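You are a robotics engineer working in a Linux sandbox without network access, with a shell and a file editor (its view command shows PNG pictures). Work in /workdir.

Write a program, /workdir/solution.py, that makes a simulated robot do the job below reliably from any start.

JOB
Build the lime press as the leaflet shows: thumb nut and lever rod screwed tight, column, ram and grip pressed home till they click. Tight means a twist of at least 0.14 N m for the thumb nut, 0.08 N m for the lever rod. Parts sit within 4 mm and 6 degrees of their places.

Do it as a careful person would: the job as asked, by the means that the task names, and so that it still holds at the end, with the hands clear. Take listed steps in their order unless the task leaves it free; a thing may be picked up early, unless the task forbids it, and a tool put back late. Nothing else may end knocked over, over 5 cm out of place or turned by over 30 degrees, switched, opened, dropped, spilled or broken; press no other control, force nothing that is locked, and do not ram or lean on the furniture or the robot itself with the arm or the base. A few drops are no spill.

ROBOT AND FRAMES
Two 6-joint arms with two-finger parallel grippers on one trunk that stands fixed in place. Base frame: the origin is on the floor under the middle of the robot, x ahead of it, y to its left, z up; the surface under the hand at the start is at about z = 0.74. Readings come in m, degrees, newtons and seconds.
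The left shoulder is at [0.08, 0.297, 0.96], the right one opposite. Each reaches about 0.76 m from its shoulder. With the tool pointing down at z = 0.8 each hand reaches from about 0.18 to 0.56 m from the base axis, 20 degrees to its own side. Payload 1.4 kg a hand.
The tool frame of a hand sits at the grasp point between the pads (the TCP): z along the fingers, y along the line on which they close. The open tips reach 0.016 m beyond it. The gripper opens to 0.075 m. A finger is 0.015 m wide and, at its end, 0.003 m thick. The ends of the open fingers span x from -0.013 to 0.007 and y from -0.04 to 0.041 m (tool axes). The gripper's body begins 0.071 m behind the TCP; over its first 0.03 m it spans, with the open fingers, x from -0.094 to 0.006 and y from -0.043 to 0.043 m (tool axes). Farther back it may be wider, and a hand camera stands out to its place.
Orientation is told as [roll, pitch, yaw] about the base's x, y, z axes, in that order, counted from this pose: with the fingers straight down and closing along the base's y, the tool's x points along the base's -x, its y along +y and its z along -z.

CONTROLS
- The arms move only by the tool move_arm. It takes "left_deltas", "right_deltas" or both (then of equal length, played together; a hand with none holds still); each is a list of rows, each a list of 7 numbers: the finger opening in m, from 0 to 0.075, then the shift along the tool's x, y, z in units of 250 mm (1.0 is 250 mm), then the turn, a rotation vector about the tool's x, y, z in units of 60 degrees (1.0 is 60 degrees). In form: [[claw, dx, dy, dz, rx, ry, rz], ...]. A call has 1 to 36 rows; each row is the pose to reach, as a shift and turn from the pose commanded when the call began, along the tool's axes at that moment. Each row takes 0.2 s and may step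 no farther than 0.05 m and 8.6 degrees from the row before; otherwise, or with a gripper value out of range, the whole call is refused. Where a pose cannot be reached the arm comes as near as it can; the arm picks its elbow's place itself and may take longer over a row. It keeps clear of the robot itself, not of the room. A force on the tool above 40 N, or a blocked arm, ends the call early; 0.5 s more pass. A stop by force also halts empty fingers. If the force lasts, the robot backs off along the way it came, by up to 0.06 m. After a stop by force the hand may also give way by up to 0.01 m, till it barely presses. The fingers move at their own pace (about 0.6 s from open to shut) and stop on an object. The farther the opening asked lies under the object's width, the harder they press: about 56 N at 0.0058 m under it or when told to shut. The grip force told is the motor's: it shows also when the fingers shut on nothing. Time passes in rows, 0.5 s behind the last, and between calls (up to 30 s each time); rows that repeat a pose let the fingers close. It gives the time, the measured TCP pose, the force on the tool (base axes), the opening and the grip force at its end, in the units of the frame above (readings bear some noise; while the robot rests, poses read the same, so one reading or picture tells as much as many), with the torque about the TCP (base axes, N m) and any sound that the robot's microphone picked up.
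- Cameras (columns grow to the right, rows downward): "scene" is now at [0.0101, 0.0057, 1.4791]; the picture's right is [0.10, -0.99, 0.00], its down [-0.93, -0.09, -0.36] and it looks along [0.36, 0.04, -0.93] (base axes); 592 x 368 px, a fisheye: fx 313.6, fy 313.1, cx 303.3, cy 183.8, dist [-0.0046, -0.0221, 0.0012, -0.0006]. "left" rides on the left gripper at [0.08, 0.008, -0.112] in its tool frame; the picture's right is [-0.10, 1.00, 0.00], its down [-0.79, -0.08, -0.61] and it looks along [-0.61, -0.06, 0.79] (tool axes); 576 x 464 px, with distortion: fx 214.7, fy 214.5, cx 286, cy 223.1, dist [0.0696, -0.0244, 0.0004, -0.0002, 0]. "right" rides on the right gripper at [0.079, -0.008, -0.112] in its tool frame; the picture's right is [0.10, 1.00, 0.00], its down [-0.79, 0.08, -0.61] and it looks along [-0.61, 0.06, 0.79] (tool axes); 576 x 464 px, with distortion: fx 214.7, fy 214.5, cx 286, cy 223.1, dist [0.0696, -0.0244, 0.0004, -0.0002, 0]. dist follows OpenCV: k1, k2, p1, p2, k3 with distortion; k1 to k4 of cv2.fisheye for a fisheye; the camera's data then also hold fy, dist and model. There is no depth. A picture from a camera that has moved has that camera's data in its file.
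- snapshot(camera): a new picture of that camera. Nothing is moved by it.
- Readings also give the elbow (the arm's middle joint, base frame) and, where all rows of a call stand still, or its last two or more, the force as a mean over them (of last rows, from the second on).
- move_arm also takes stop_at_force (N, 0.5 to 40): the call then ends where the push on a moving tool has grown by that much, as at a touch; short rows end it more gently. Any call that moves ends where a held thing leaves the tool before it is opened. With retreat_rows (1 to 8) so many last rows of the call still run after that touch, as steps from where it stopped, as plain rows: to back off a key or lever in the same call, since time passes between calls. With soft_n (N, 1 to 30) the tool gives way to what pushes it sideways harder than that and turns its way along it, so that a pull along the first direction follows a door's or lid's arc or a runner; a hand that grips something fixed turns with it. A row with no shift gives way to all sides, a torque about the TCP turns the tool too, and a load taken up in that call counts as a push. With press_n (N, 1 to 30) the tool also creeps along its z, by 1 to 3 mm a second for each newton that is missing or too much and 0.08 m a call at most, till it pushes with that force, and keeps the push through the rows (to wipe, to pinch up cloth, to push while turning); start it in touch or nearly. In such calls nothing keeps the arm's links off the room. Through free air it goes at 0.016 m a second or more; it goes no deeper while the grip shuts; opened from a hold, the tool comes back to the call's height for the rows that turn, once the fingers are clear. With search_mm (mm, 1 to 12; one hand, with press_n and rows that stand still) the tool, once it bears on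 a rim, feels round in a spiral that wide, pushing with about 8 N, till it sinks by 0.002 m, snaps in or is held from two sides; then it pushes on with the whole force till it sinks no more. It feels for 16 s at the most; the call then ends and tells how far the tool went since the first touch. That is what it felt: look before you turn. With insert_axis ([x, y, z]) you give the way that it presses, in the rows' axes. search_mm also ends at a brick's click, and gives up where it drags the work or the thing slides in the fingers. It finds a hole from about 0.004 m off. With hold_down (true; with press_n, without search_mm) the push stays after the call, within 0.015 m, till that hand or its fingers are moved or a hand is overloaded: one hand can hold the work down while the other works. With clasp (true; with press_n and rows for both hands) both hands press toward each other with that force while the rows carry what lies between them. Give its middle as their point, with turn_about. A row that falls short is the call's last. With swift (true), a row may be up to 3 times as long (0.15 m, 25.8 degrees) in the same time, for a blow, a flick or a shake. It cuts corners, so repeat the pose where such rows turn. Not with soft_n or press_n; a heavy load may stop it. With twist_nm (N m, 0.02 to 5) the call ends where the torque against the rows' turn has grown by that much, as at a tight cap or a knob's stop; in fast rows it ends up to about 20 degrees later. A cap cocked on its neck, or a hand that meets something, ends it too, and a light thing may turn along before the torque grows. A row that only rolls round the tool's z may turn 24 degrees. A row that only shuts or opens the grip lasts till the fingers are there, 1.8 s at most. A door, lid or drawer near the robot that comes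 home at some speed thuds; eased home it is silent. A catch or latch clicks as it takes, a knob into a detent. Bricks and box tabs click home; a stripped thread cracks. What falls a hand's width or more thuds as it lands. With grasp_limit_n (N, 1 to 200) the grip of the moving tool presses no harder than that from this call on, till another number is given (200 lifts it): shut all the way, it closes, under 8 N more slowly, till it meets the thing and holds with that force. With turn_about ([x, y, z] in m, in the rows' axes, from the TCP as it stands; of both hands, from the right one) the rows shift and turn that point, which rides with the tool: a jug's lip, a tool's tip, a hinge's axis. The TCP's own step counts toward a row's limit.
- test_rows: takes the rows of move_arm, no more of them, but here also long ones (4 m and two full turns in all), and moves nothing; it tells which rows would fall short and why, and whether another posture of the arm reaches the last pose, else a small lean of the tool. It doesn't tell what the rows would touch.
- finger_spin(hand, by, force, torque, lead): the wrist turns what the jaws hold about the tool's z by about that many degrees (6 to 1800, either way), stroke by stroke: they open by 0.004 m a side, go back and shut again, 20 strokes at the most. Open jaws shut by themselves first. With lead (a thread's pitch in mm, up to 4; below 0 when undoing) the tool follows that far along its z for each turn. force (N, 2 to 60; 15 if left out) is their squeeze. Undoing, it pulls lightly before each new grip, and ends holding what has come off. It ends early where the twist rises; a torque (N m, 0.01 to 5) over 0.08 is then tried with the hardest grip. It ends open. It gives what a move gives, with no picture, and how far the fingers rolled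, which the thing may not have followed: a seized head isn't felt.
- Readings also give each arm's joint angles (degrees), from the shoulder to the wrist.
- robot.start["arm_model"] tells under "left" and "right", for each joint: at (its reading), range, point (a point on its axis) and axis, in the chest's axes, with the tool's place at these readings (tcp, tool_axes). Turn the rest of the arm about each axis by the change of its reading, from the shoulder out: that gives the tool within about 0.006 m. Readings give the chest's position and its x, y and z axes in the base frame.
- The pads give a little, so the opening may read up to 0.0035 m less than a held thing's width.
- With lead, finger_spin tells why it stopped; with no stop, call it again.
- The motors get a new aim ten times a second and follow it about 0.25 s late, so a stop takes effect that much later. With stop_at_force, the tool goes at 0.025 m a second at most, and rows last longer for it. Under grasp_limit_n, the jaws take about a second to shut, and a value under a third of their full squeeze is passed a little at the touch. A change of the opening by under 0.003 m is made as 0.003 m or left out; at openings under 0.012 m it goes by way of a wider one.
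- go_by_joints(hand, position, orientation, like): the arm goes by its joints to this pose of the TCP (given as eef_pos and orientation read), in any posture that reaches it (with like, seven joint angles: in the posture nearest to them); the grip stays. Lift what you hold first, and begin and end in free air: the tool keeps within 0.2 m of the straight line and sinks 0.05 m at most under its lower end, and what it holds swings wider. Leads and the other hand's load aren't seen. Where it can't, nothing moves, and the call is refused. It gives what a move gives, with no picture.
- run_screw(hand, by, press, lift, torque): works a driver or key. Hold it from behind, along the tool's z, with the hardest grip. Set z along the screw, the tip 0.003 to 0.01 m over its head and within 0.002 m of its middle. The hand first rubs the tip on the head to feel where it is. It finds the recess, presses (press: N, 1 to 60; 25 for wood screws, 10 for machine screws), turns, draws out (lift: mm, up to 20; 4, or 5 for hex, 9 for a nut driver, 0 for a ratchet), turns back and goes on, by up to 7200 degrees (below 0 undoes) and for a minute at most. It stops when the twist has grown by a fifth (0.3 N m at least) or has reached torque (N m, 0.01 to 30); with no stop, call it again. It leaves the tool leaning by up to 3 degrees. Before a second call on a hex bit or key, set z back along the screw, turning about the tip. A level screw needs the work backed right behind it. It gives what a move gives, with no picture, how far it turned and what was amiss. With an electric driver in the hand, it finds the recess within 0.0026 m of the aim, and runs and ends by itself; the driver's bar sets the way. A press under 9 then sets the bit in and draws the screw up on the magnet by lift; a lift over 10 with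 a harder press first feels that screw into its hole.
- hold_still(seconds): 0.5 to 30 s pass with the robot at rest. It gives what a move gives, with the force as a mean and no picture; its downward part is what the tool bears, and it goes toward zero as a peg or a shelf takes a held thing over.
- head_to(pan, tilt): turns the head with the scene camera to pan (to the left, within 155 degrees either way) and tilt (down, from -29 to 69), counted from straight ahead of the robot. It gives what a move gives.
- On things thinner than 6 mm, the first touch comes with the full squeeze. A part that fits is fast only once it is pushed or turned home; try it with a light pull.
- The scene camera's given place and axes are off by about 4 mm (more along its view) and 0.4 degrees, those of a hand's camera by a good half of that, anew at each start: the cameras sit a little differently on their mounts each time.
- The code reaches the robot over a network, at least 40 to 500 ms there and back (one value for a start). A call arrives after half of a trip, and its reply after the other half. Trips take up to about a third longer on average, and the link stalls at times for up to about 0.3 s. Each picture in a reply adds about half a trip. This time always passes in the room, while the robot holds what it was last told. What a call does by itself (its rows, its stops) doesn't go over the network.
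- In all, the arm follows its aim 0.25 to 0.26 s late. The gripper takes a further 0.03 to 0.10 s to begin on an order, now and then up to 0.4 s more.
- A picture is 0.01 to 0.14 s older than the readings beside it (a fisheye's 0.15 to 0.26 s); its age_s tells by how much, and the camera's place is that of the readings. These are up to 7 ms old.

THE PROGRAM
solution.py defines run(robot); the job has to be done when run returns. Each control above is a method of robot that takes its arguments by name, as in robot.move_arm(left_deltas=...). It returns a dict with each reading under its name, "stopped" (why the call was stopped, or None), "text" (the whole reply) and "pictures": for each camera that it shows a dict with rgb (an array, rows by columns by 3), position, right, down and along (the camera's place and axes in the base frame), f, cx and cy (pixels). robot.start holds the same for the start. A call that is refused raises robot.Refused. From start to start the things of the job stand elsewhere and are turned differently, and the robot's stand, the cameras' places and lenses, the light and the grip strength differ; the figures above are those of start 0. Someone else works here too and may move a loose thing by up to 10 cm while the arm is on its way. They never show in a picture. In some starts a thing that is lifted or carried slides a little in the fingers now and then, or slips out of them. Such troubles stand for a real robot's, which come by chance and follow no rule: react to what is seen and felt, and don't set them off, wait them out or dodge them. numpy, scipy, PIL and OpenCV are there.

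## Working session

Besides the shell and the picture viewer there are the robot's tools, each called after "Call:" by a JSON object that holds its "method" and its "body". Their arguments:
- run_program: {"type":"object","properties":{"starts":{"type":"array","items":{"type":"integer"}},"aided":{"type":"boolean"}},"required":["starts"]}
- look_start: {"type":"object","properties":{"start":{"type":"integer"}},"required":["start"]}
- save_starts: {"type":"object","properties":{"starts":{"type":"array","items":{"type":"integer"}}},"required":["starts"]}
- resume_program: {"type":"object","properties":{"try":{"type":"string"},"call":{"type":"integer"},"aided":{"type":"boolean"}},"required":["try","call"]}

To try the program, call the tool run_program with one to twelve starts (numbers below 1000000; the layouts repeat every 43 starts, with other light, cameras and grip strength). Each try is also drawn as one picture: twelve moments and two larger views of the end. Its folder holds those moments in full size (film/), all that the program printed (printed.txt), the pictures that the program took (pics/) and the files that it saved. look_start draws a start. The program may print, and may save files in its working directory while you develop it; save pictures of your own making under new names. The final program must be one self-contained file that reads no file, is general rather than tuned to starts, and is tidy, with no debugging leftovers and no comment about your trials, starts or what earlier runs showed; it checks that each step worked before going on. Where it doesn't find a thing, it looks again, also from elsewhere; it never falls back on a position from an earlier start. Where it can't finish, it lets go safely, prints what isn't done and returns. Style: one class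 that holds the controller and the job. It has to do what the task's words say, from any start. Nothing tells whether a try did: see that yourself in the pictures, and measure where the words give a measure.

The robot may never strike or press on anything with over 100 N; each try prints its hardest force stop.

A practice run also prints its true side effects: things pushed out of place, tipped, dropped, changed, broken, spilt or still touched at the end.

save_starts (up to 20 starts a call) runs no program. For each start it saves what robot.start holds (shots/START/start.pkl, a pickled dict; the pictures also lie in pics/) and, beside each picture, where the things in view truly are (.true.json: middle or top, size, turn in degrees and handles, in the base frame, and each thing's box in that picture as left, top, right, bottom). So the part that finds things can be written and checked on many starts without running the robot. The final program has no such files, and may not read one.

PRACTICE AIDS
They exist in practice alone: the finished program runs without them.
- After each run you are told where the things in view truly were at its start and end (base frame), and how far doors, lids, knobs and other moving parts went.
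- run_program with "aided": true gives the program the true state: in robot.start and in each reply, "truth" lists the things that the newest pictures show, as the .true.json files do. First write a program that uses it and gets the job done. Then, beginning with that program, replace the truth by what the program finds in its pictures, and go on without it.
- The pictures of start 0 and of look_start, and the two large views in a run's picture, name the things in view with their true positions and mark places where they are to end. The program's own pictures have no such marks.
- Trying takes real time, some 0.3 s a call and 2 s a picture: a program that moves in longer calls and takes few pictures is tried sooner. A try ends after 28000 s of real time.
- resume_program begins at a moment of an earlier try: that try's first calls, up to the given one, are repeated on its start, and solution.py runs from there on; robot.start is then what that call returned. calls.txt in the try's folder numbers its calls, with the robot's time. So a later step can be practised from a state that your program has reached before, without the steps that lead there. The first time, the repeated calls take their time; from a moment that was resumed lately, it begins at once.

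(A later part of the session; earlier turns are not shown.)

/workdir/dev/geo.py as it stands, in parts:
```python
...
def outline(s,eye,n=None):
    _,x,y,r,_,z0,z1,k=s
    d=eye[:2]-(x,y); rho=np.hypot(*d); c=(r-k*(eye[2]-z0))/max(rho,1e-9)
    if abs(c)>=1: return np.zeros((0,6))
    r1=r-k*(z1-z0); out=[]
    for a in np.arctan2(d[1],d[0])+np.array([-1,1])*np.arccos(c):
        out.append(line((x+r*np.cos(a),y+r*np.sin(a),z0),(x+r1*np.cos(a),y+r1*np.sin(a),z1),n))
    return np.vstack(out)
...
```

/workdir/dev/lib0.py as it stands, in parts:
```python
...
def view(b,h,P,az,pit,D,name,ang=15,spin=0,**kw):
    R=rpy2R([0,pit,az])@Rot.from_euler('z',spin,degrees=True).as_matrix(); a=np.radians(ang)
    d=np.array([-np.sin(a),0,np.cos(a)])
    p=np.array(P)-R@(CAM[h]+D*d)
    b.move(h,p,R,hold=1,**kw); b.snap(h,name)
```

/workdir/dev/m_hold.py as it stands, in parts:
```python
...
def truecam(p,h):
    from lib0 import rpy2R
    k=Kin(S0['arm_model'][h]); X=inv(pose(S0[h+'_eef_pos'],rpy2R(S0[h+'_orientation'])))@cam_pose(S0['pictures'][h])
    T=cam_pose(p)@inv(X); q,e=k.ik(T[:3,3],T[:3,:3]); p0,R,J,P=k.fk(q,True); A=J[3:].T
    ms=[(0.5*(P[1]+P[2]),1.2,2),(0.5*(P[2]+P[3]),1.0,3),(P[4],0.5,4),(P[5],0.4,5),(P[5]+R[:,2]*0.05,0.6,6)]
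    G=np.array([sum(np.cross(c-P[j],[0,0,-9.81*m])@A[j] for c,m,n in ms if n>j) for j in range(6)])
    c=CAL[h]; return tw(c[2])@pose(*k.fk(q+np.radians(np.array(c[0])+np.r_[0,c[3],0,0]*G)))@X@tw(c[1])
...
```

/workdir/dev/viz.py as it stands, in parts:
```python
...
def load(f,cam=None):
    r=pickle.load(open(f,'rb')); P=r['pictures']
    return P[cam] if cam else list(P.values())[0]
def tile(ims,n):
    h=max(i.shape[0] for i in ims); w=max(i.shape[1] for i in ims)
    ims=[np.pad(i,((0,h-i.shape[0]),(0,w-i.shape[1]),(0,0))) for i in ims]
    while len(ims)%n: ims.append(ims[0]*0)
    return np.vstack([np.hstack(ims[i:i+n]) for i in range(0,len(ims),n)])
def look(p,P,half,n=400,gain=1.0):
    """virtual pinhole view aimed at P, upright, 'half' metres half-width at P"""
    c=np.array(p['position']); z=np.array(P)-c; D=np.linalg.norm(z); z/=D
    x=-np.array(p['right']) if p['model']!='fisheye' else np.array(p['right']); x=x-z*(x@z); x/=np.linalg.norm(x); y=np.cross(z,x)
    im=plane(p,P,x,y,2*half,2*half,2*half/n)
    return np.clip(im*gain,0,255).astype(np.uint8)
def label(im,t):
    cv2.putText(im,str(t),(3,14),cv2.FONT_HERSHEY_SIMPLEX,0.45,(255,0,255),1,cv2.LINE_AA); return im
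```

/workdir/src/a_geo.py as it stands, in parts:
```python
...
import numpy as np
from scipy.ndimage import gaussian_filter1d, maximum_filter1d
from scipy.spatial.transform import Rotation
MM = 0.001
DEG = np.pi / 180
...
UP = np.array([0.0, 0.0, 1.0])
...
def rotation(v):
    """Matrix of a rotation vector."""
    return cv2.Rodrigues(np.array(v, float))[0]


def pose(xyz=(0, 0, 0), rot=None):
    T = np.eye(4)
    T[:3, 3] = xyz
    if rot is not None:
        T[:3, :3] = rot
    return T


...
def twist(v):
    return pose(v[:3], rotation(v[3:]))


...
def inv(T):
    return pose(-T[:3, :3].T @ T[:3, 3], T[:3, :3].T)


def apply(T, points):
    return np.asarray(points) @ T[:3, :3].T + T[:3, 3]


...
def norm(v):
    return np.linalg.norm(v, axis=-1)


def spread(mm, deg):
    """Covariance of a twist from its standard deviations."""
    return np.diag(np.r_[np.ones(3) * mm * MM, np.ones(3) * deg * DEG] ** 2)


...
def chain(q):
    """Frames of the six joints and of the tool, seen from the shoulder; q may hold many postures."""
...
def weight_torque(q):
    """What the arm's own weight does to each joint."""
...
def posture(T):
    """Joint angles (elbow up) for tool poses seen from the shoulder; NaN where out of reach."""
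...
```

```bash
cd /workdir; cat > dev/k7.py <<'E'
import sys; sys.path.insert(0,'src')
from a_geo import *
import pickle
from scipy.optimize import least_squares
np.set_printoptions(precision=3,suppress=True,linewidth=200)
D=pickle.load(open('tmp/camfits.pkl','rb'))
def rp(r,h): return pose(r[h+'_eef_pos'],Rotation.from_euler('xyz',r[h+'_orientation'],degrees=True).as_matrix()@np.diag([-1.,1,-1]))
for (st,h),L in D.items():
    S=pose((0.06,0.3 if h=='left' else -0.3,0.9601))
    X=inv(rp(L[0]['read'],h))@L[0]['Cr']
    Q=posture(np.array([inv(S)@l['Cr']@inv(X) for l in L])); G=weight_torque(Q)
    C=np.array([l['C'] for l in L]); B=np.array([{0:.395,1:.395,19:.495}[st],{0:-.07,1:.13,19:-.07}[st],0.77,1])
    Pc=np.linalg.inv(C)@B; Qm=Q-Q.mean(0); dQ=np.sign(np.diff(Q,axis=0,prepend=Q[:1]))
    for mode in (0,1,2,3,4):
        def res(x):
            dq=x[:6]+x[12:18]*G+x[24:30]*np.tanh(G/np.array([1,.3,.3,.05,.05,.02]))
            if mode==2: dq=dq+x[30:36]*Qm+x[36:42]*Qm**2
            if mode==3: dq=dq+x[30:36]*dQ
            F=chain(Q+dq); T=F[:,6].copy()
            if mode==1:
                for j in range(5): T[:,:3,3]+=F[:,j,:3,:3]@x[30+3*j:33+3*j]
            if mode==4:
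                for j in range(5): T=F[:,j]@pose((0,0,0),rotation(x[30+3*j:33+3*j]))@np.linalg.inv(F[:,j])@T
            T=S@twist(x[18:24])@T@X@twist(x[6:12])
            e=((T@Pc[:,:,None])[:,:3,0]-B[:3])*1e3/0.7; r=Rotation.from_matrix(T[:,:3,:3]@C[:,:3,:3].transpose(0,2,1)).as_rotvec()*57.3/0.2
            return np.r_[np.hstack([e,r]).ravel(),x[:6]/0.05,x[6:9]/0.002,x[9:12]/0.005,x[12:18]/[.002,.002,.002,.005,.005,.005],x[18:21]/0.02,x[21:24]/0.02,x[24:30]/0.002,x[30:]/0.01]
        o=least_squares(res,np.zeros(45),x_scale=0.01); x=o.x; r=o.fun[:6*len(L)].reshape(-1,6)*[.7,.7,.7,.2,.2,.2]
        print(st,h[0],mode,'%.0f'%o.cost,(r.std(0)).round(2),(x[30:]*1e3).round(0).astype(int) if mode==1 else np.degrees(x[30:(36 if mode==3 else 45)]).round(1) if mode else '')
E
export OMP_NUM_THREADS=1 OPENBLAS_NUM_THREADS=1; python3 dev/k7.py
```

```text
0 l 0 83 [0.75 0.71 0.34 0.1  0.11 0.14] 
0 l 1 74 [0.7  0.69 0.31 0.11 0.11 0.13] [-1  0  0  1  0  1  2  0  0  1  0  1  1  1 -5]
0 l 2 78 [0.73 0.66 0.36 0.1  0.1  0.13] [-0.2 -0.1  0.2  0.  -0.2  0.   0.1 -0.1  0.1 -0.  -0.1 -0.1  0.   0.   0. ]
0 l 3 46 [0.39 0.46 0.31 0.11 0.09 0.1 ] [-0.1 -0.   0.  -0.  -0.  -0. ]
0 l 4 79 [0.72 0.69 0.34 0.1  0.11 0.13] [ 0.1  0.  -0.1 -0.1  0.  -0.  -0.1  0.   0.  -0.3 -0.1 -0.  -0.1  0.1 -0. ]
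0 r 0 60 [0.5  0.79 0.3  0.16 0.14 0.15] 
0 r 1 55 [0.49 0.75 0.28 0.16 0.14 0.15] [-5  0  0  0  0 -1  2  0  0  0  0  1  0  0 -6]
0 r 2 52 [0.49 0.71 0.28 0.15 0.13 0.13] [-0.5 -0.2 -0.   0.  -0.5  0.  -0.2 -0.1 -0.   0.  -0.   0.   0.   0.   0. ]
0 r 3 28 [0.26 0.3  0.23 0.15 0.13 0.08] [-0.2 -0.  -0.  -0.  -0.1 -0. ]
0 r 4 57 [0.5  0.78 0.27 0.15 0.14 0.14] [-0.2  0.  -0.  -0.1  0.   0.1 -0.2  0.  -0.   0.2 -0.   0.  -0.   0.3  0.1]
1 l 0 168 [0.44 0.75 0.47 0.25 0.3  0.22] 
1 l 1 154 [0.42 0.69 0.45 0.25 0.3  0.22] [ 0  0  0  0  0  1  3  0 -1  0  0  0  0 -2 -7]
1 l 2 145 [0.44 0.67 0.48 0.24 0.28 0.18] [-0.3 -0.1  0.1  0.2 -0.4  0.2  0.5 -0.2 -0.   0.1  0.1  0.   0.   0.   0. ]
1 l 3 131 [0.34 0.51 0.45 0.25 0.29 0.15] [-0.1 -0.   0.   0.  -0.1  0. ]
1 l 4 154 [0.47 0.67 0.41 0.24 0.3  0.21] [-0.3  0.   0.   0.1  0.  -0.  -0.1  0.   0.1  0.1 -0.1 -0.1  0.1  0.5  0.1]
1 r 0 73 [0.9  0.77 0.45 0.1  0.1  0.18] 
1 r 1 68 [0.81 0.75 0.42 0.11 0.09 0.18] [-4  0  0  2  0  1  6  0  1  0  0 -1  0 -1 -2]
1 r 2 67 [0.87 0.67 0.48 0.1  0.1  0.17] [-0.5  0.1  0.1  0.1 -0.  -0.1  0.  -0.2  0.2 -0.   0.3 -0.   0.   0.   0. ]
1 r 3 44 [0.62 0.62 0.35 0.1  0.08 0.12] [-0.1 -0.   0.   0.  -0.  -0. ]
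1 r 4 58 [0.75 0.71 0.41 0.08 0.11 0.14] [-0.3  0.   0.1  0.3  0.  -0.1  0.1  0.   0.3  0.5 -0.2 -0.1  0.   0.1 -0.1]
19 l 0 113 [0.85 0.95 0.41 0.11 0.08 0.17] 
19 l 1 107 [0.81 0.94 0.39 0.12 0.08 0.17] [-3  0 -1  0  0  0 -3  0 -1  0  0  0  0  1 -5]
19 l 2 107 [0.79 0.94 0.41 0.11 0.08 0.16] [-0.2 -0.   0.1  0.1 -0.4  0.1  0.1 -0.2  0.2 -0.1  0.2  0.1  0.   0.   0. ]
19 l 3 41 [0.35 0.43 0.33 0.12 0.07 0.11] [-0.2 -0.   0.   0.  -0.1 -0. ]
19 l 4 105 [0.8  0.93 0.41 0.11 0.07 0.17] [-0.1  0.   0.   0.1  0.   0.1  0.1  0.   0.1 -0.2  0.1 -0.1  0.   0.1 -0. ]
19 r 0 83 [0.89 0.92 0.61 0.09 0.11 0.16] 
19 r 1 68 [0.7  0.91 0.45 0.09 0.11 0.16] [ 3  0  0  1  0  3  7  0 -1  2  0  0  2  0 -1]
19 r 2 73 [0.81 0.84 0.56 0.1  0.1  0.15] [-0.4  0.5  0.1  0.  -0.2 -0.   0.7  0.1 -0.  -0.1  0.3 -0.   0.   0.   0. ]
19 r 3 49 [0.66 0.63 0.58 0.07 0.1  0.09] [-0.1 -0.   0.   0.  -0.  -0.1]
19 r 4 75 [0.82 0.86 0.6  0.09 0.11 0.15] [-0.3  0.   0.1  0.1  0.  -0.2  0.   0.   0.2  0.4 -0.1 -0.  -0.   0.1  0.1]
```

```bash
cd /workdir
ls runs/003_start0/*.pkl | xargs -n1 basename | tr '\n' ' '; cat > dev/v1.py <<'E'
from m_hold import *
P={'juice':((0.267,0.058,0.767),'left',.045),'strainer':((0.299,0.305,0.752),'left',.04),'dome':((0.222,-0.294,0.76),'right',.035),'spacer':((0.22,0.182,0.759),'left',.032),'nut':((0.434,-0.185,0.749),'right',.022),'grip':((0.305,-0.304,0.752),'right',.038)}
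import glob
ims=[]
for n,(c,h,hw) in P.items():
    for f in sorted(glob.glob(f'runs/003_start0/{n}?.pkl'))[:3]:
        r=pickle.load(open(f,'rb')); h=list(r['pictures'])[0]; p=dict(r['pictures'][h]); C=truecam(p,h); p['position']=C[:3,3]; p['right'],p['down'],p['along']=C[:3,:3].T
        ims.append(viz.label(viz.look(p,c,hw,260,1.3),f[16:-4]))
cv2.imwrite('tmp/a.png',viz.tile(ims,6))
E
cd /workdir; PYTHONPATH=dev python3 dev/v1.py
```

```text
base0.pkl base1.pkl base2.pkl base3.pkl dome0.pkl dome1.pkl gear0.pkl gear1.pkl gear2.pkl gear3.pkl grip0.pkl grip1.pkl hold1.pkl hold2.pkl hold3.pkl hold4.pkl hold5.pkl juice0.pkl juice1.pkl nut1.pkl ring0.pkl ring1.pkl ring2.pkl ring3.pkl scene.pkl spacer0.pkl spacer1.pkl strainer0.pkl strainer1.pkl Traceback (most recent call last):
  File "/workdir/dev/v1.py", line 1, in <module>
    from m_hold import *
  File "/workdir/dev/m_hold.py", line 1, in <module>
    from metro import *
  File "/workdir/dev/metro.py", line 3, in <module>
    from geo import *; import viz
    ^^^^^^^^^^^^^^^^^
  File "/workdir/dev/geo.py", line 1, in <module>
    import numpy as np, cv2
ModuleNotFoundError: No module named 'cv2'
```

View /workdir/tmp/a.png

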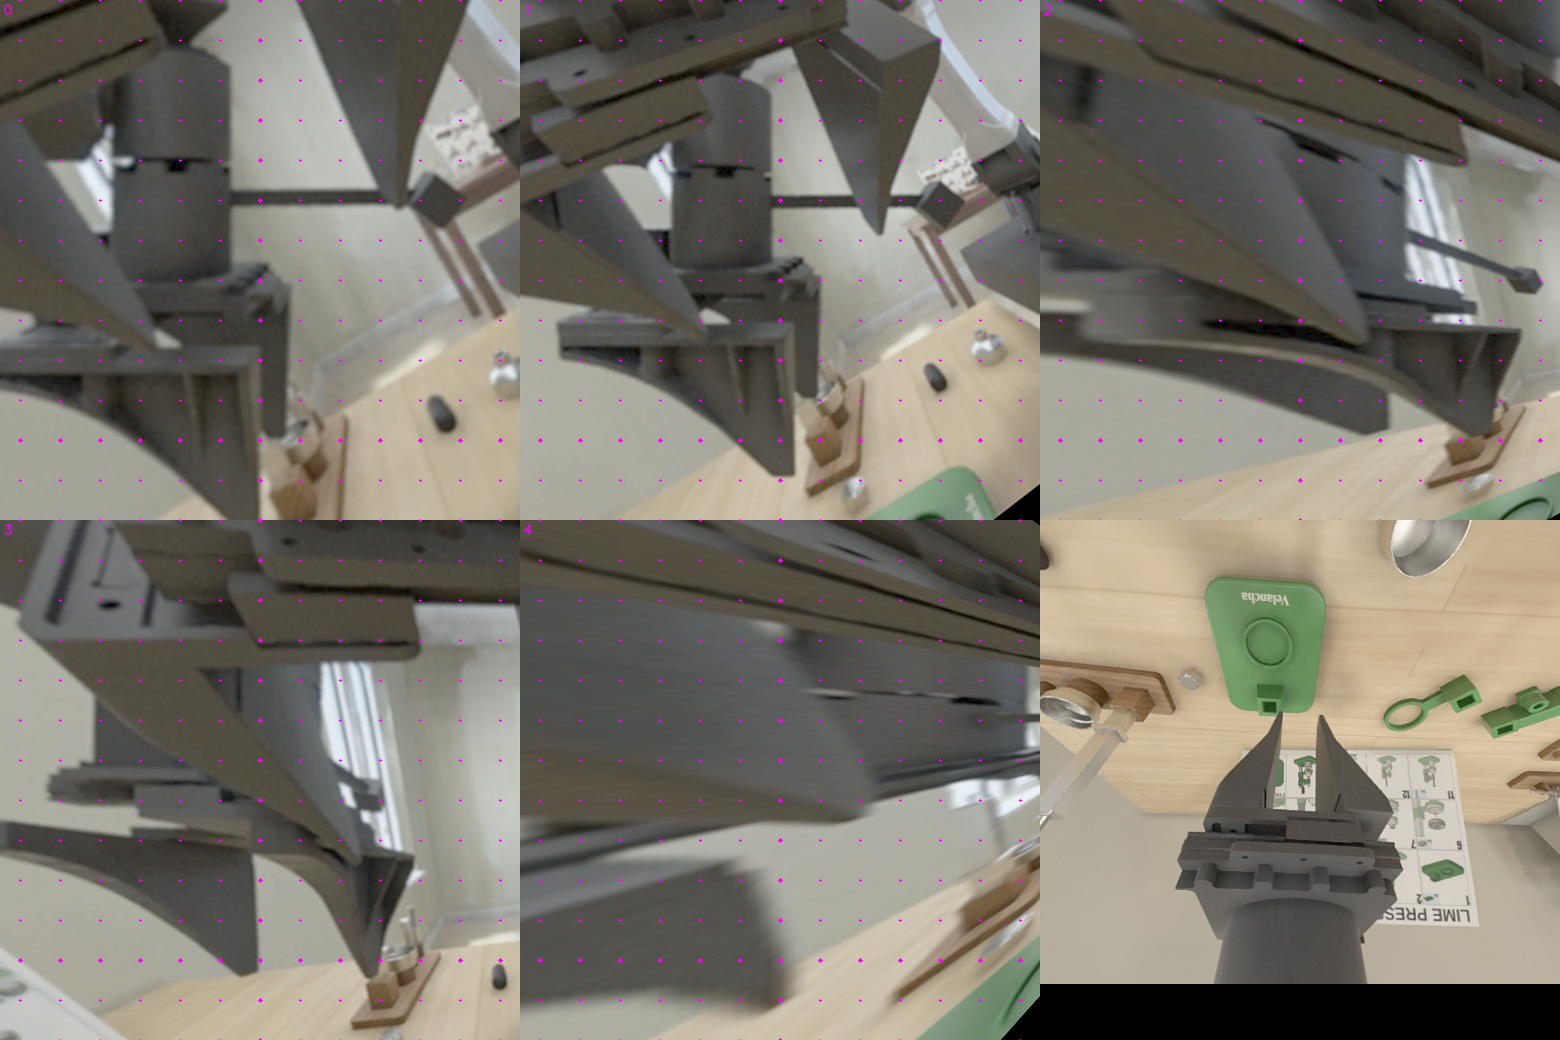

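```bash
cd /workdir; python3 dev/v1.py
```

```text
(no output)
```

View /workdir/tmp/a.png

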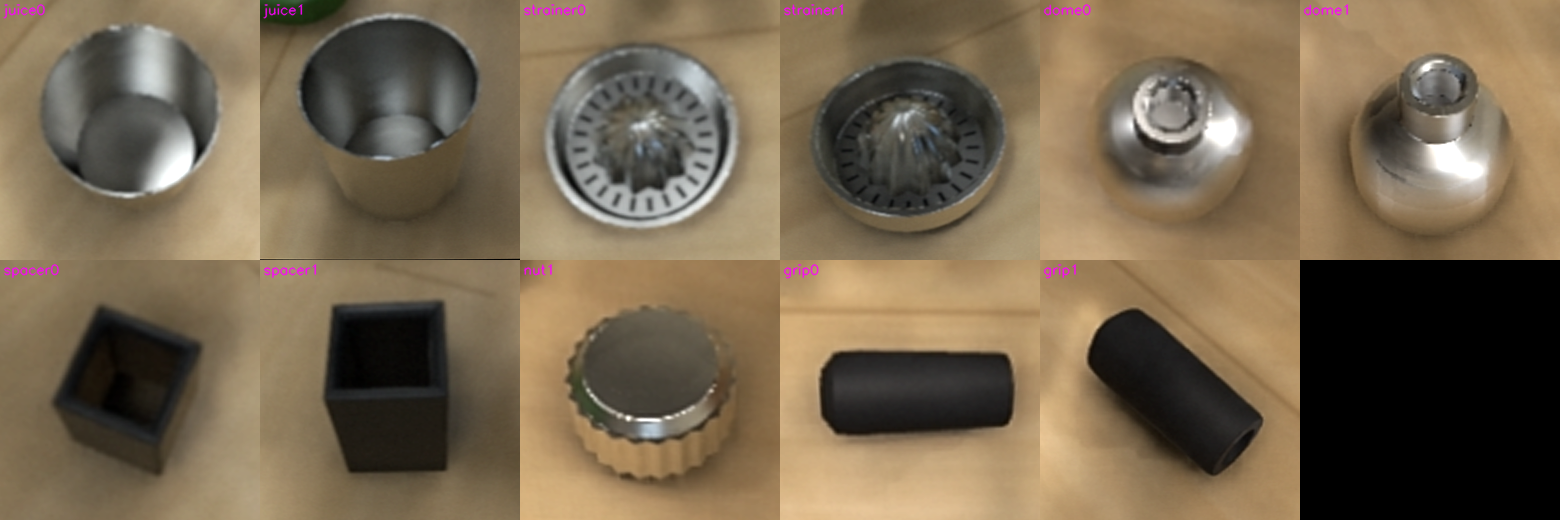

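```bash
cd /workdir; cat > src/b_shapes.py <<'E'


# ------------------------------------------------------------------ shapes
# An edge is sampled as rows of point and direction. A solid is a box or a cone:
# (is round, x, y, half length, half width, bottom, top, narrowing per height).

def line(a, b):
    a, b = np.array(a, float), np.array(b, float)
    count = max(2, int(norm(b - a) / 2) - 1)
    steps = np.arange(1, count + 1)[:, None] / (count + 1)
    return np.hstack([a + steps * (b - a), np.tile((b - a) / norm(b - a), (count, 1))])


def circle(r, z, x=0, y=0, first=0, last=360):
    count = max(4, int((last - first) * DEG * r / 2))
    a = (first + (last - first) * (np.arange(count) + 0.5) / count) * DEG
    return np.stack([x + r * np.cos(a), y + r * np.sin(a), z + 0 * a, -np.sin(a), np.cos(a), 0 * a], 1)


def rectangle(hx, hy, z, x=0, y=0, r=0):
    edges = [line((x + s * (hx - r), y + s * hy, z), (x - s * (hx - r), y + s * hy, z)) for s in (1, -1)]
    edges += [line((x + s * hx, y - s * (hy - r), z), (x + s * hx, y + s * (hy - r), z)) for s in (1, -1)]
    if r:
        edges += [circle(r, z, x + a * (hx - r), y + b * (hy - r), 90 * k, 90 * k + 90)
                  for k, (a, b) in enumerate(((1, 1), (-1, 1), (-1, -1), (1, -1)))]
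    return np.vstack(edges)


def square(half, z, x=0, y=0):
    return rectangle(half, half, z, x, y)


def corners(half, z0, z1, x=0, top=None):
    top = top or half
    return np.vstack([line((x + a * half, b * half, z0), (x + a * top, b * top, z1))
                      for a in (-1, 1) for b in (-1, 1)])


def box(hx, hy, z0, z1, x=0, y=0, taper=0):
    return (0, x, y, hx, hy, z0, z1, taper / (z1 - z0))


def cone(r0, r1, z0, z1, x=0, y=0):
    return (1, x, y, r0, r0, z0, z1, (r0 - r1) / (z1 - z0))


def turned(*profile):
    """Cones along a profile of (radius, height)."""
    return [cone(r0, r1, z0, z1) for (r0, z0), (r1, z1) in zip(profile, profile[1:]) if z1 > z0]


def shape(solids, edges, fillet=None):
    """A fillet is (centre line, radius) of a rounded upper edge, which shows only as an outline."""
    solids = np.array(solids, float) * [1, MM, MM, MM, MM, MM, MM, 1]
    low = np.c_[solids[:, 1:3] - solids[:, 3:5], solids[:, 5]].min(0)
    high = np.c_[solids[:, 1:3] + solids[:, 3:5], solids[:, 6]].max(0)
    return Record(solids=solids, edges=np.vstack(edges) * [MM, MM, MM, 1, 1, 1], fillet=fillet,
                  middle=(low + high) / 2, size=high - low, skin=skin(solids))


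def skin(solids):
    """Points on the surface of solids."""
    points = []
    for is_round, x, y, hx, hy, z0, z1, taper in solids:
        for z in np.linspace(z0, z1, 2 + int((z1 - z0) / 0.02)):
            less = taper * (z - z0)
            count = 8 + 8 * int(max(hx, hy) / 0.016)
            a = np.arange(count) * 2 * np.pi / count
            ring = np.c_[np.cos(a), np.sin(a)]
            ring = ring if is_round else ring / np.abs(ring).max(1)[:, None]
            points.append(np.c_[ring * (hx - less, hy - less) + (x, y), np.full(count, z)])
    return np.vstack(points)


def distance(solids, points):
    """Distance of points from the nearest solid, negative inside."""
    is_round, x, y, hx, hy, z0, z1, taper = solids.T
    dx, dy, z = np.abs(points[..., :1] - x), np.abs(points[..., 1:2] - y), points[..., 2:]
    less = taper * (np.clip(z, z0, z1) - z0)
    a = np.where(is_round, np.hypot(dx, dy), dx) - hx + less
    b = np.where(is_round, -1, dy - hy + less)
    c = np.maximum(z0 - z, z - z1)
    outside = np.sqrt(np.maximum(a, 0) ** 2 + np.maximum(b, 0) ** 2 + np.maximum(c, 0) ** 2)
    return (outside + np.minimum(np.maximum(np.maximum(a, b), c), 0)).min(-1)


def hidden(solids, points, eye, grow=-0.25 * MM):
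    """Which points have a solid between them and the eye."""
    ray = eye - points + 1e-12
    result = np.zeros(len(points), bool)
    for is_round, x, y, hx, hy, z0, z1, taper in solids:
        a, b = (z0 - grow - points[:, 2]) / ray[:, 2], (z1 + grow - points[:, 2]) / ray[:, 2]
        enter, leave = np.maximum(np.minimum(a, b), 0), np.minimum(np.maximum(a, b), 1)
        px, py = points[:, 0] - x, points[:, 1] - y
        less, rate = taper * (points[:, 2] - z0) - grow, taper * ray[:, 2]
        if is_round:
            r = hx - less
            A = ray[:, 0] ** 2 + ray[:, 1] ** 2 - rate ** 2 + 1e-15
            B = px * ray[:, 0] + py * ray[:, 1] + r * rate
            t = np.array([enter, leave, np.clip(-B / A, enter, np.maximum(enter, leave))])
            result |= (enter < leave) & (((A * t + 2 * B) * t + px ** 2 + py ** 2 - r ** 2).min(0) < 0)
            continue
        for p, d, half in ((px, ray[:, 0], hx), (-px, -ray[:, 0], hx), (py, ray[:, 1], hy), (-py, -ray[:, 1], hy)):
            t = (half - less - p) / (d + rate)
            leave = np.where(d + rate > 0, np.minimum(leave, t), leave)
            enter = np.where(d + rate < 0, np.maximum(enter, t), enter)
        result |= enter < leave
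    return result


def contours(form, eye):
    """The edges of a shape and its outlines from this eye, without those that it hides itself."""
    edges = [form.edges]
    for is_round, x, y, r, _, z0, z1, taper in form.solids:
        cosine = (r - taper * (eye[2] - z0)) / (np.hypot(eye[0] - x, eye[1] - y) + 1e-9)
        if is_round and abs(cosine) < 1 and z1 - z0 > 2.5 * MM:
            for a in np.arctan2(eye[1] - y, eye[0] - x) + np.array([-1, 1]) * np.arccos(cosine):
                ends = [((x + radius * np.cos(a)) / MM, (y + radius * np.sin(a)) / MM, z / MM)
                        for radius, z in ((r, z0), (r - taper * (z1 - z0), z1))]
                edges.append(line(*ends) * [MM, MM, MM, 1, 1, 1])
    if form.fillet:
        middle, along = form.fillet[0][:, :3] * MM, form.fillet[0][:, 3:]
        normal = np.cross(along, eye - middle)
        normal *= np.sign(normal[:, 2:]) / norm(normal)[:, None]
        outward = (normal * np.cross(along, UP)).sum(1) > 0
        edges.append(np.hstack([middle + form.fillet[1] * MM * normal, along])[outward])
    edges = np.vstack(edges)
    return edges[~hidden(form.solids, edges[:, :3], eye)]


SHAPES = {
    "base": shape(
        [box(59, 63, 0, 19), box(83, 39, 0, 19), box(77, 57, 0, 19), box(18.5, 18.5, 20, 47.2, 50, taper=2.7),
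         cone(28.4, 28.4, 20, 26.2, -25)],
        [square(18.5, 20, 50), square(15.8, 47.6, 50), square(9.6, 47.3, 50), corners(18.5, 20, 47.6, 50, 15.8),
         circle(28.4, 26.2, -25), circle(25, 26.2, -25), circle(28.4, 20, -25)],
        fillet=(rectangle(80.9, 60.9, 16.5, r=22.5), 3.5)),
    "holder": shape(
        [box(105, 34, 0, 14), box(14.8, 14.8, 14, 54, -72), cone(22, 22, 14, 36, -6),
         cone(9.7, 9.7, 14, 40, 48), cone(9.7, 9.7, 14, 36, 88)],
        [rectangle(108, 36, 14, r=8), rectangle(108, 36, 0, r=8), square(14.8, 54, -72), square(14.8, 14, -72),
         corners(14.8, 14, 54, -72), circle(22, 14, -6), circle(9.7, 40, 48), circle(9.7, 14, 48),
         circle(9.7, 36, 88), circle(9.7, 14, 88)]),
    "column": shape(
        [box(9, 9, 0, 184), box(13, 13, 72, 80), cone(4, 4, 184, 198)],
        [corners(9, 2, 72), corners(9, 80, 182), square(9, 1), square(13, 72), square(13, 80), corners(13, 72, 80),
         square(9, 183), circle(3.3, 198)]),
    "cup": shape(
        turned((24, 0), (27, 54)),
        [circle(27, 53.8), circle(24, 0.3)]),
    "ring arm": shape(
        [box(16, 16, 0, 34), box(15, 11, 0, 9, -30), cone(33, 33, 0, 9, -75)],
        [square(16, 34), square(16, 0), square(9.5, 34), corners(16, 0, 34), circle(26.6, 9, -75)]
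        + [circle(33, z, -75, 0, 20, 340) for z in (0, 9)]
        + [line((-44, y, z), (-16, y, z)) for y in (-11, 11) for z in (0, 9)]),
    "funnel": shape(
        turned((6, 0), (6, 4), (25.3, 17.3), (25.3, 28.5), (29, 28.5), (29, 40)),
        [circle(29, 40), circle(29, 28.5), circle(25.3, 17.3)]),
    "strainer": shape(
        turned((29, 0), (29, 14)) + turned((16, 14), (3, 25)),
        [circle(29, 14), circle(29, 0)]),
    "dome": shape(
        turned((23, 0), (22.3, 9), (19.5, 17), (15, 23), (9, 27), (9, 40)),
        [circle(23, 0), circle(9, 40), circle(5.5, 40), circle(9, 27.5)]),
    "sleeve": shape(
        [box(13, 13, 0, 38)],
        [square(13, 38), square(13, 0), square(10, 38), corners(13, 0, 38)]),
    "gear head": shape(
        [box(15.7, 15.7, 0, 32), box(30, 12.7, 2.3, 31, -45), cone(14, 14, 0, 32, -75),
         box(12, 12, 2.7, 10.2, -40, -26), cone(11, 11, 10.2, 30, -40, -26)],
        [square(15.7, 32), square(15.7, 0), square(9.3, 32), corners(15.7, 0, 32), circle(5, 31, -75),
         circle(11, 30, -40, -26), circle(4.5, 29, -40, -26), square(12, 2.7, -40, -26), square(12, 10.2, -40, -26)]
        + [circle(14, z, -75, 0, 65, 295) for z in (0, 32)]
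        + [line((-69, y, z), (-16, y, z)) for y in (-12.7, 12.7) for z in (2.3, 31)]),
    "nut": shape(
        turned((14, 0), (14, 14), (11.5, 17.5)),
        [circle(13.7, 0), circle(13.7, 14), circle(11.5, 17.5)]),
    "ram": shape(
        turned((5, 0), (5, 72.5), (9, 72.5), (9, 84), (7, 86)),
        [circle(9, 72.5), circle(7, 86), circle(4.5, 0)]),
    "rod": shape(
        turned((4, 0), (4, 24.7), (8, 24.7), (8, 56), (4.9, 56), (4.9, 98)),
        [circle(8, 24.7), circle(8, 56), circle(4, 98), circle(3.5, 0)]),
    "grip": shape(
        turned((10.5, 0), (12.5, 50), (9.5, 54)),
        [circle(10.5, 0), circle(9.5, 54)]),
}

# A finger in slices across the tool's z: (z, least x, thickness); its flat side lies at x = 6.
FINGER = np.array([(16, -7, 3), (0, -19, 7), (-12, -28, 11), (-25, -40, 17), (-37, -60, 23),
                   (-45, -110, 28), (-58, -110, 28)]) * MM
HAND_BOXES = np.array([[(-96, -44, -100), (8, 44, -58)], [(-75, -31, -195), (-13, 31, -100)]]) * MM
CAMERA_BOX = np.array([(-15, -12, -134), (104, 12, -106)]) * MM


def finger_slices(opening):
    """Corner points of both fingers, by finger and slice."""
    return np.array([[[(x, side * (opening / 2 + t), z) for x in (least, 6 * MM) for t in (0, thick)]
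                      for z, least, thick in FINGER] for side in (-1, 1)])


def hand_balls(opening):
    """The hand as balls (x, y, z, radius) in the tool frame."""
    balls = []
    for side, z in itertools.product((-1, 1), np.r_[15, 10, 5, 0, -6, -12, -19, -26, -33, -40, -51] * MM):
        least, thick = (np.interp(-z, -FINGER[:, 0], FINGER[:, k]) for k in (1, 2))
        r = min(thick / 2, 7 * MM)
        for x in np.linspace(least + r, 6 * MM - r, 2 + int(-least / (r + 8 * MM))):
            balls += [(x, side * (opening / 2 + y), z, r) for y in {r, thick - r}]
    for x, y in itertools.product(np.linspace(-79, -9, 5), np.linspace(-27, 27, 4)):
        balls.append((x * MM, y * MM, -0.076, 0.019))
    balls += [(-0.044, 0, z, 0.034) for z in (-0.11, -0.14, -0.17)]
    balls += [(x, 0, -0.12, 0.008) for x in np.arange(0, 0.07, 0.012)] + [(0.088, 0, -0.12, 0.022)]
    return np.array(balls)
E
cat > src/c_vision.py <<'E'


# ------------------------------------------------------------------ pictures

def project(view, points):
    """Pixels of points given in the camera's frame."""
    depth = np.maximum(points[..., 2], 1e-3)
    x, y, d = points[..., 0] / depth, points[..., 1] / depth, view.dist
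    r2 = x * x + y * y + 1e-18
    if view.fisheye:
        t = np.arctan(np.sqrt(r2))
        scale = t * np.polyval([*d[::-1], 1], t * t) / np.sqrt(r2)
        u, v = x * scale, y * scale
    else:
        r2 = np.minimum(r2, 3.2)
        scale = 1 + r2 * (d[0] + r2 * (d[1] + r2 * d[4]))
        u = x * scale + 2 * d[2] * x * y + d[3] * (r2 + 2 * x * x)
        v = y * scale + d[2] * (r2 + 2 * y * y) + 2 * d[3] * x * y
    return np.stack([u, v], -1) * view.focal + view.centre


def make_view(picture):
    rgb = np.ascontiguousarray(picture["rgb"][..., :3])
    red, green, blue = cv2.split(cv2.GaussianBlur(rgb.astype(np.float32), (0, 0), 0.5))
    axes = Rotation.from_matrix(np.array([picture["right"], picture["down"], picture["along"]]).T)
    return Record(rgb=rgb, tones=np.dstack([(red + green + blue) / 3, 1.5 * (green - red), red - blue]),
                  focal=np.array([picture["f"], picture["fy"]]), centre=np.array([picture["cx"], picture["cy"]]),
                  dist=picture["dist"], fisheye=picture["model"] == "fisheye",
                  pose=pose(picture["position"], axes.as_matrix()),
                  free=cv2.copyMakeBorder(np.ones((rgb.shape[0] - 8, rgb.shape[1] - 8), np.uint8), 4, 4, 4, 4, 0))


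def block_out(view, points, grow=2):
    """Marks what a convex body, given by its corners in the world, covers in the picture."""
    points = apply(inv(view.pose), points)
    steps = np.linspace(0, 1, 4)[:, None, None, None]
    points = (points[:, None] * steps + points[None] * (1 - steps)).reshape(-1, 3)
    points = points[points[:, 2] > 0.3 * norm(points)]
    if len(points) > 2:
        hull = cv2.convexHull(project(view, points).round().astype(np.int32))
        cv2.fillConvexPoly(view.free, hull, 0)
        cv2.polylines(view.free, [hull], True, 0, 2 * grow)


def block_out_hand(view, tool, opening):
    for finger in finger_slices(opening):
        for k in range(len(finger) - 1):
            block_out(view, apply(tool, finger[k:k + 2].reshape(-1, 3)))
    for ends in HAND_BOXES:
        block_out(view, apply(tool, list(itertools.product(*ends.T))))


def is_free(view, points):
    """Whether points in the camera's frame show in the picture, with no hand before them."""
    u, v = project(view, points).round().astype(int).T
    rows, columns = view.free.shape
    return (points[:, 2] > 0.02) & (view.free[np.clip(v, 0, rows - 1), np.clip(u, 0, columns - 1)] > 0)


def visible_edges(view, bodies, others=()):
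    """World rows of point and direction on the edges of (shape, pose) bodies that the view should show."""
    eye, found = view.pose[:3, 3], []
    for form, T in bodies:
        edges = contours(form, apply(inv(T), eye))
        edges = np.hstack([apply(T, edges[:, :3]), edges[:, 3:] @ T[:3, :3].T])
        edges = edges[is_free(view, apply(inv(view.pose), edges[:, :3]))]
        for other, place in (*bodies, *others):
            if other is not form:
                back = inv(place)
                edges = edges[~hidden(other.solids, apply(back, edges[:, :3]), apply(back, eye))]
        found.append(edges)
    return np.vstack(found)


def edge_profiles(view, edges, frame, reach):
    """For each edge point: the contrast at offsets across it, and its pixels of travel per twist of frame."""
    to_camera = inv(view.pose)
    points = apply(to_camera, edges[:, :3])
    pixels = project(view, points)
    slope = np.stack([project(view, points + 1e-5 * axis) - pixels for axis in to_camera[:3, :3].T], -1) / 1e-5
    along = (slope @ edges[:, 3:, None])[..., 0]
    along /= norm(along)[:, None] + 1e-9
    across = along[:, ::-1] * [1, -1]
    pull = (across[:, None] @ slope)[:, 0]
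    travel = np.hstack([pull @ frame[:3, :3], np.cross(edges[:, :3] - frame[:3, 3], pull) @ frame[:3, :3]])
    offsets = np.arange(-2 * reach - 1, 2 * reach + 2) / 2
    tones = 0
    for step in (-1, 0, 1):
        at = (pixels[:, None] + across[:, None] * offsets[:, None] + along[:, None] * step).astype(np.float32)
        tones = tones + cv2.remap(view.tones, at, None, cv2.INTER_CUBIC, borderMode=cv2.BORDER_REPLICATE) / 3
    level = uniform_filter1d(tones[..., 0], 9, axis=1)[:, 1:-1] + 20
    return offsets[1:-1], norm(tones[:, 2:] - tones[:, :-2]) / level, travel


def search_twist(offsets, contrast, travel, cov):
    """The twist that lays most edge points on contrast, found by narrowing down random trials."""
    random = np.random.default_rng(0)
    strength, rows = contrast / (contrast + 0.05), np.arange(len(travel))
    mean, root, rarity = np.zeros(6), np.linalg.cholesky(cov), np.linalg.inv(cov)
    for blur in offsets[-1] * np.array([0.3, 0.2, 0.14, 0.1, 0.07, 0.05, 0.03]) + 0.4:
        smooth = gaussian_filter1d(maximum_filter1d(strength, int(blur) + 1, axis=1), blur, axis=1)
        trials = mean + random.standard_normal((1500, 6)) @ root.T
        at = np.clip((2 * (trials @ travel.T - offsets[0]) + 0.5).astype(int), 0, len(offsets) - 1)
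        score = smooth[rows, at].mean(1) - 0.002 * (trials @ rarity * trials).sum(1)
        best = trials[np.argsort(-score)[:70]]
        mean, root = best.mean(0), np.linalg.cholesky(1.5 * np.cov(best.T) + 1e-6 * cov)
    return mean


def fit(view, bodies, frame, cov, others=()):
    """Lays the edges of (shape, pose) bodies on the picture's, moving them together by a twist of frame.

    cov is what is believed of that twist beforehand. The result holds the twist, the information that
    the picture gives about it, the share of the edges that was found, and how many were looked for.
    """
    step, rarity = np.zeros(6), np.linalg.inv(cov)
    result = Record(step=step, info=np.zeros((6, 6)), share=0.0, count=0)
    reach, searches = 24, 0
    for window in (0, 0, 3, 2, 2):
        moved = frame @ twist(step)
        edges = visible_edges(view, [(form, moved @ inv(frame) @ T) for form, T in bodies], others)
        if len(edges) < 12:
            return result
        edges = edges[::1 + len(edges) // 500]
        offsets, contrast, travel = edge_profiles(view, edges, moved, window or reach)
        if not window:
            left = cov * (0.1 if searches else 1)
            doubt = np.sqrt(np.percentile((travel @ left * travel).sum(1), 90))
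            if doubt > 0.8:
                keep = np.abs(offsets) <= 3 * doubt + 2
                step = step + search_twist(offsets[keep], contrast[:, keep], travel, left)
            reach, searches = int(min(24, doubt + 4)), searches + 1
            continue
        before, here, after = contrast[:, :-2], contrast[:, 1:-1], contrast[:, 2:]
        peaks = here * (here >= before) * (here > after) * np.exp(-(offsets[1:-1] / window) ** 2)
        k, rows = peaks.argmax(1), np.arange(len(edges))
        a, b, c = before[rows, k], here[rows, k], after[rows, k]
        gap = offsets[1:-1][k] + 0.5 * np.clip(0.5 * (a - c) / (a - 2 * b + c - 1e-9), -0.5, 0.5)
        trust = (peaks[rows, k] > 0) * (b > 0.015) * b / (b + 0.04)
        change = np.zeros(6)
        for _ in range(6):
            weight = trust / (1 + ((gap - travel @ change) / (0.25 * window)) ** 2)
            scaled = travel.T * weight / 0.4 ** 2 / max(3, len(edges) / 40)
            info = scaled @ travel
            change = np.linalg.solve(info + rarity, scaled @ gap - rarity @ step)
        step = step + change
    return Record(step=step, info=info, share=weight.mean(), count=len(edges))
E
sed -i 's/from scipy.ndimage import gaussian_filter1d, maximum_filter1d/from scipy.ndimage import gaussian_filter1d, maximum_filter1d, uniform_filter1d/' src/a_geo.py
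cat > dev/core.py <<'E'
"""loads the src files into one namespace"""
import glob,pickle,sys,time
for _f in sorted(glob.glob('/workdir/src/[a-z]_*.py')): exec(compile(open(_f).read(),_f,'exec'))
np.set_printoptions(precision=3,suppress=True,linewidth=200)
def tile(ims,n):
    h=max(i.shape[0] for i in ims); w=max(i.shape[1] for i in ims)
    ims=[np.pad(i,((0,h-i.shape[0]),(0,w-i.shape[1]),(0,0))) for i in ims]
    while len(ims)%n: ims.append(ims[0]*0)
    return np.vstack([np.hstack(ims[i:i+n]) for i in range(0,len(ims),n)])
def label(im,t,y=14):
    cv2.putText(im,str(t),(3,y),cv2.FONT_HERSHEY_SIMPLEX,0.45,(255,0,255),1,cv2.LINE_AA); return im
def zoom(view,P,half,n=300,gain=1.2,edges=(),mask=False):
    """virtual upright view aimed at P with edge points drawn"""
    c=view.pose[:3,3]; z=np.array(P)-c; D=norm(z); z=z/D
    x=np.cross(z,UP) if abs(z[2])<0.97 else view.pose[:3,0]*(1 if view.fisheye else -1); x=x-z*(x@z); x/=norm(x); y=np.cross(z,x)
    a,b=np.meshgrid(*[((np.arange(n)+.5)/n*2-1)*half]*2)
    m=project(view,apply(inv(view.pose),P+a[...,None]*x+b[...,None]*y)).astype(np.float32)
    im=np.clip(cv2.remap(np.ascontiguousarray(view.rgb[...,::-1]),m,None,cv2.INTER_CUBIC)*gain,0,255).astype(np.uint8)
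    if mask:
        f=cv2.remap(view.free,m,None,cv2.INTER_NEAREST); im[cv2.Canny(f*255,50,100)>0]=(255,255,0)
    for E,col in zip(edges,((255,0,255),(0,255,255),(0,0,255),(255,128,0))):
        v=E[:,:3]-c; u=np.stack([v@x,v@y],1)/(v@z)[:,None]*D/half*n/2+n/2-0.5
        for p in u: cv2.circle(im,tuple(np.round(p*8).astype(int)),5,col,-1,cv2.LINE_AA,3)
    return im
def read_pose(r,h): return pose(r[h+'_eef_pos'],Rotation.from_euler('xyz',r[h+'_orientation'],degrees=True).as_matrix()@np.diag([-1.,1,-1]))
E
cat > dev/v2.py <<'E'
from core import *
ims=[]
for w in (75,25,0):
    r=pickle.load(open(f'runs/007_start0/own{w}.pkl','rb')); h=list(r['pictures'])[0]; v=make_view(r['pictures'][h])
    T=read_pose(r['read'],h); block_out_hand(v,T,r['read'][h+'_gripper_width'])
    im=cv2.resize(v.rgb[150:350,130:430,::-1],None,fx=1.7,fy=1.7,interpolation=cv2.INTER_CUBIC); f=cv2.resize(v.free[150:350,130:430]*255,None,fx=1.7,fy=1.7); im[cv2.Canny(f,50,100)>0]=(255,255,0); ims.append(im)
cv2.imwrite('tmp/a.png',tile(ims,3)); print(h,len(hand_balls(0.05)))
E
python3 dev/v2.py
```

```text
right 182
```

View /workdir/tmp/a.png

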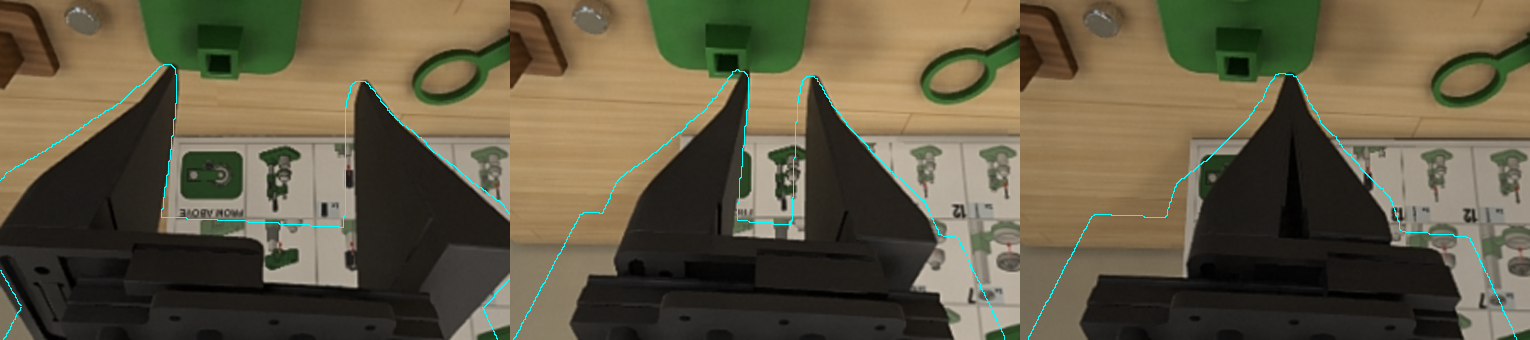

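```bash
cd /workdir; cat > dev/v3.py <<'E'
from core import *
# mean picture of the finger, rectified on the plane x=6mm of the tool, after aligning by the tips
ims=[];T=[]
for s in range(20):
    S=pickle.load(open(f'shots/{s}/start.pkl','rb'))
    for h in HANDS:
        v=make_view(S['pictures'][h]); v.pose=inv(read_pose(S,h))@v.pose; T.append((v,S[h+'_gripper_width']))
def fingers(w,P):
    E=[]
    for s in(-1,1):
        out=[(6,s*(w/2+t),z) for z,t in zip((15,8,0,-10,-20,-30),P[:6])]
        inn=[(x,s*(w/2+P[11]*k),z) for z,x,k in zip((15,8,0,-10,-20),P[6:11],(0,0,0,.5,1))]
        for L in(out,inn): E+=[line(a,b) for a,b in zip(L,L[1:])]
        E.append(line((6,s*w/2,P[12]),(6,s*(w/2+3),P[12])))
    return shape([box(1,1,-200,-199)],E)
P=np.array([3,4.5,6.5,10,14,19,-7,-13,-19,-27,-35,0,16.])
I=np.eye(4); st=[np.zeros(6) for t in T]
for it in range(5):
    R=[fit(v,[(fingers(w*1e3,P),twist(s))],twist(s),spread(3 if it==0 else 1,0.3 if it==0 else 0.05)) for (v,w),s in zip(T,st)]
    st=[s+r.step for s,r in zip(st,R)]; A=np.array(st); m=A.mean(0)
    print('share',np.percentile([r.share for r in R],[0,50]),'mean',m*[1e3,1e3,1e3,57,57,57],'sd',A.std(0)*[1e3,1e3,1e3,57,57,57])
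    st=[s-m for s in st]
    JJ=[];G=[]
    for (v,w),s in zip(T,st):
        def px(P):
            e=fingers(w*1e3,P).edges; return e,project(v,apply(inv(v.pose)@twist(s),e[:,:3]))
        e,u=px(P); ew=np.hstack([apply(twist(s),e[:,:3]),e[:,3:]]); off,c,tr=edge_profiles(v,ew,I,4)
        t=project(v,apply(inv(v.pose),ew[:,:3]+1e-4*ew[:,3:]))-u; t/=norm(t)[:,None]; n=t[:,::-1]*[1,-1]
        J=np.stack([((px(P+1e-6*d)[1]-u)*n).sum(1)/1e-6 if len(px(P+1e-6*d)[1])==len(u) else 0*u[:,0] for d in np.eye(len(P))],1)
        wt=c**4; JJ.append(J); G.append((wt*off).sum(1)/wt.sum(1))
    J=np.vstack(JJ);g=np.concatenate(G); P=P+np.linalg.solve(J.T@J+20*np.eye(len(P)),J.T@g); print(P.round(1),np.median(np.abs(g)))
for i in (0,1,6,7,20,31):
    v,w=T[i]; v2=Record(**vars(v)); im=cv2.resize(v.rgb[165:265,190:380,::-1],None,fx=2.7,fy=2.7,interpolation=cv2.INTER_CUBIC)
    for p in (project(v,apply(inv(v.pose)@twist(st[i]),fingers(w*1e3,P).edges[:,:3]))-(190,165)+.5)*2.7-.5: cv2.circle(im,tuple(np.round(p*8).astype(int)),6,(255,0,255),-1,cv2.LINE_AA,3)
    ims.append(im)
cv2.imwrite('tmp/a.png',tile(ims,3)); print(np.array(st[:4])*[1e3,1e3,1e3,57,57,57])
E
export OMP_NUM_THREADS=1 OPENBLAS_NUM_THREADS=1; time python3 dev/v3.py
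```

```text
share [0.441 0.557] mean [ 0.328  0.261 -4.321  0.004  0.077 -0.006] sd [1.735 1.473 2.936 0.155 0.036 0.09 ]
[  3.6   5.3   6.4   8.6  12.8  17.1  -6.3 -11.4 -19.  -26.3 -35.2   1.4  17.5] 1.1704856610138927
share [0.627 0.735] mean [ 0.234  0.249 -0.833  0.001  0.004 -0.001] sd [1.777 1.482 3.134 0.157 0.035 0.09 ]
[  3.8   5.2   6.5   8.5  12.8  17.   -5.8 -10.6 -17.9 -26.2 -35.4   1.4  17.8] 0.36275146443725187
share [0.644 0.784] mean [ 0.114  0.249 -0.461  0.001  0.002 -0.   ] sd [1.786 1.484 3.183 0.158 0.035 0.089]
[  3.9   5.2   6.5   8.5  12.8  17.   -5.5 -10.3 -17.4 -26.2 -35.6   1.4  17.9] 0.33749746105519723
share [0.648 0.801] mean [ 0.065  0.25  -0.334  0.001  0.001 -0.   ] sd [1.787 1.486 3.186 0.159 0.034 0.089]
[  3.9   5.2   6.5   8.5  12.8  17.   -5.3 -10.1 -17.2 -26.3 -35.8   1.5  17.9] 0.33718580903475937
share [0.65  0.808] mean [ 0.043  0.25  -0.273  0.001  0.001 -0.   ] sd [1.787 1.487 3.186 0.161 0.034 0.088]
[  3.9   5.2   6.5   8.5  12.8  16.9  -5.1 -10.1 -17.1 -26.4 -35.9   1.5  17.9] 0.34424433688239975
[[-2.623 -0.729  1.731 -0.098 -0.054  0.046]
 [-0.221  1.559  3.076  0.212  0.018 -0.125]
 [-1.397 -2.272  4.43  -0.008 -0.04  -0.005]
 [ 0.219 -1.174 -1.678 -0.01   0.037  0.012]]
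real	0m6.490s
user	0m5.768s
sys	0m0.304s
```

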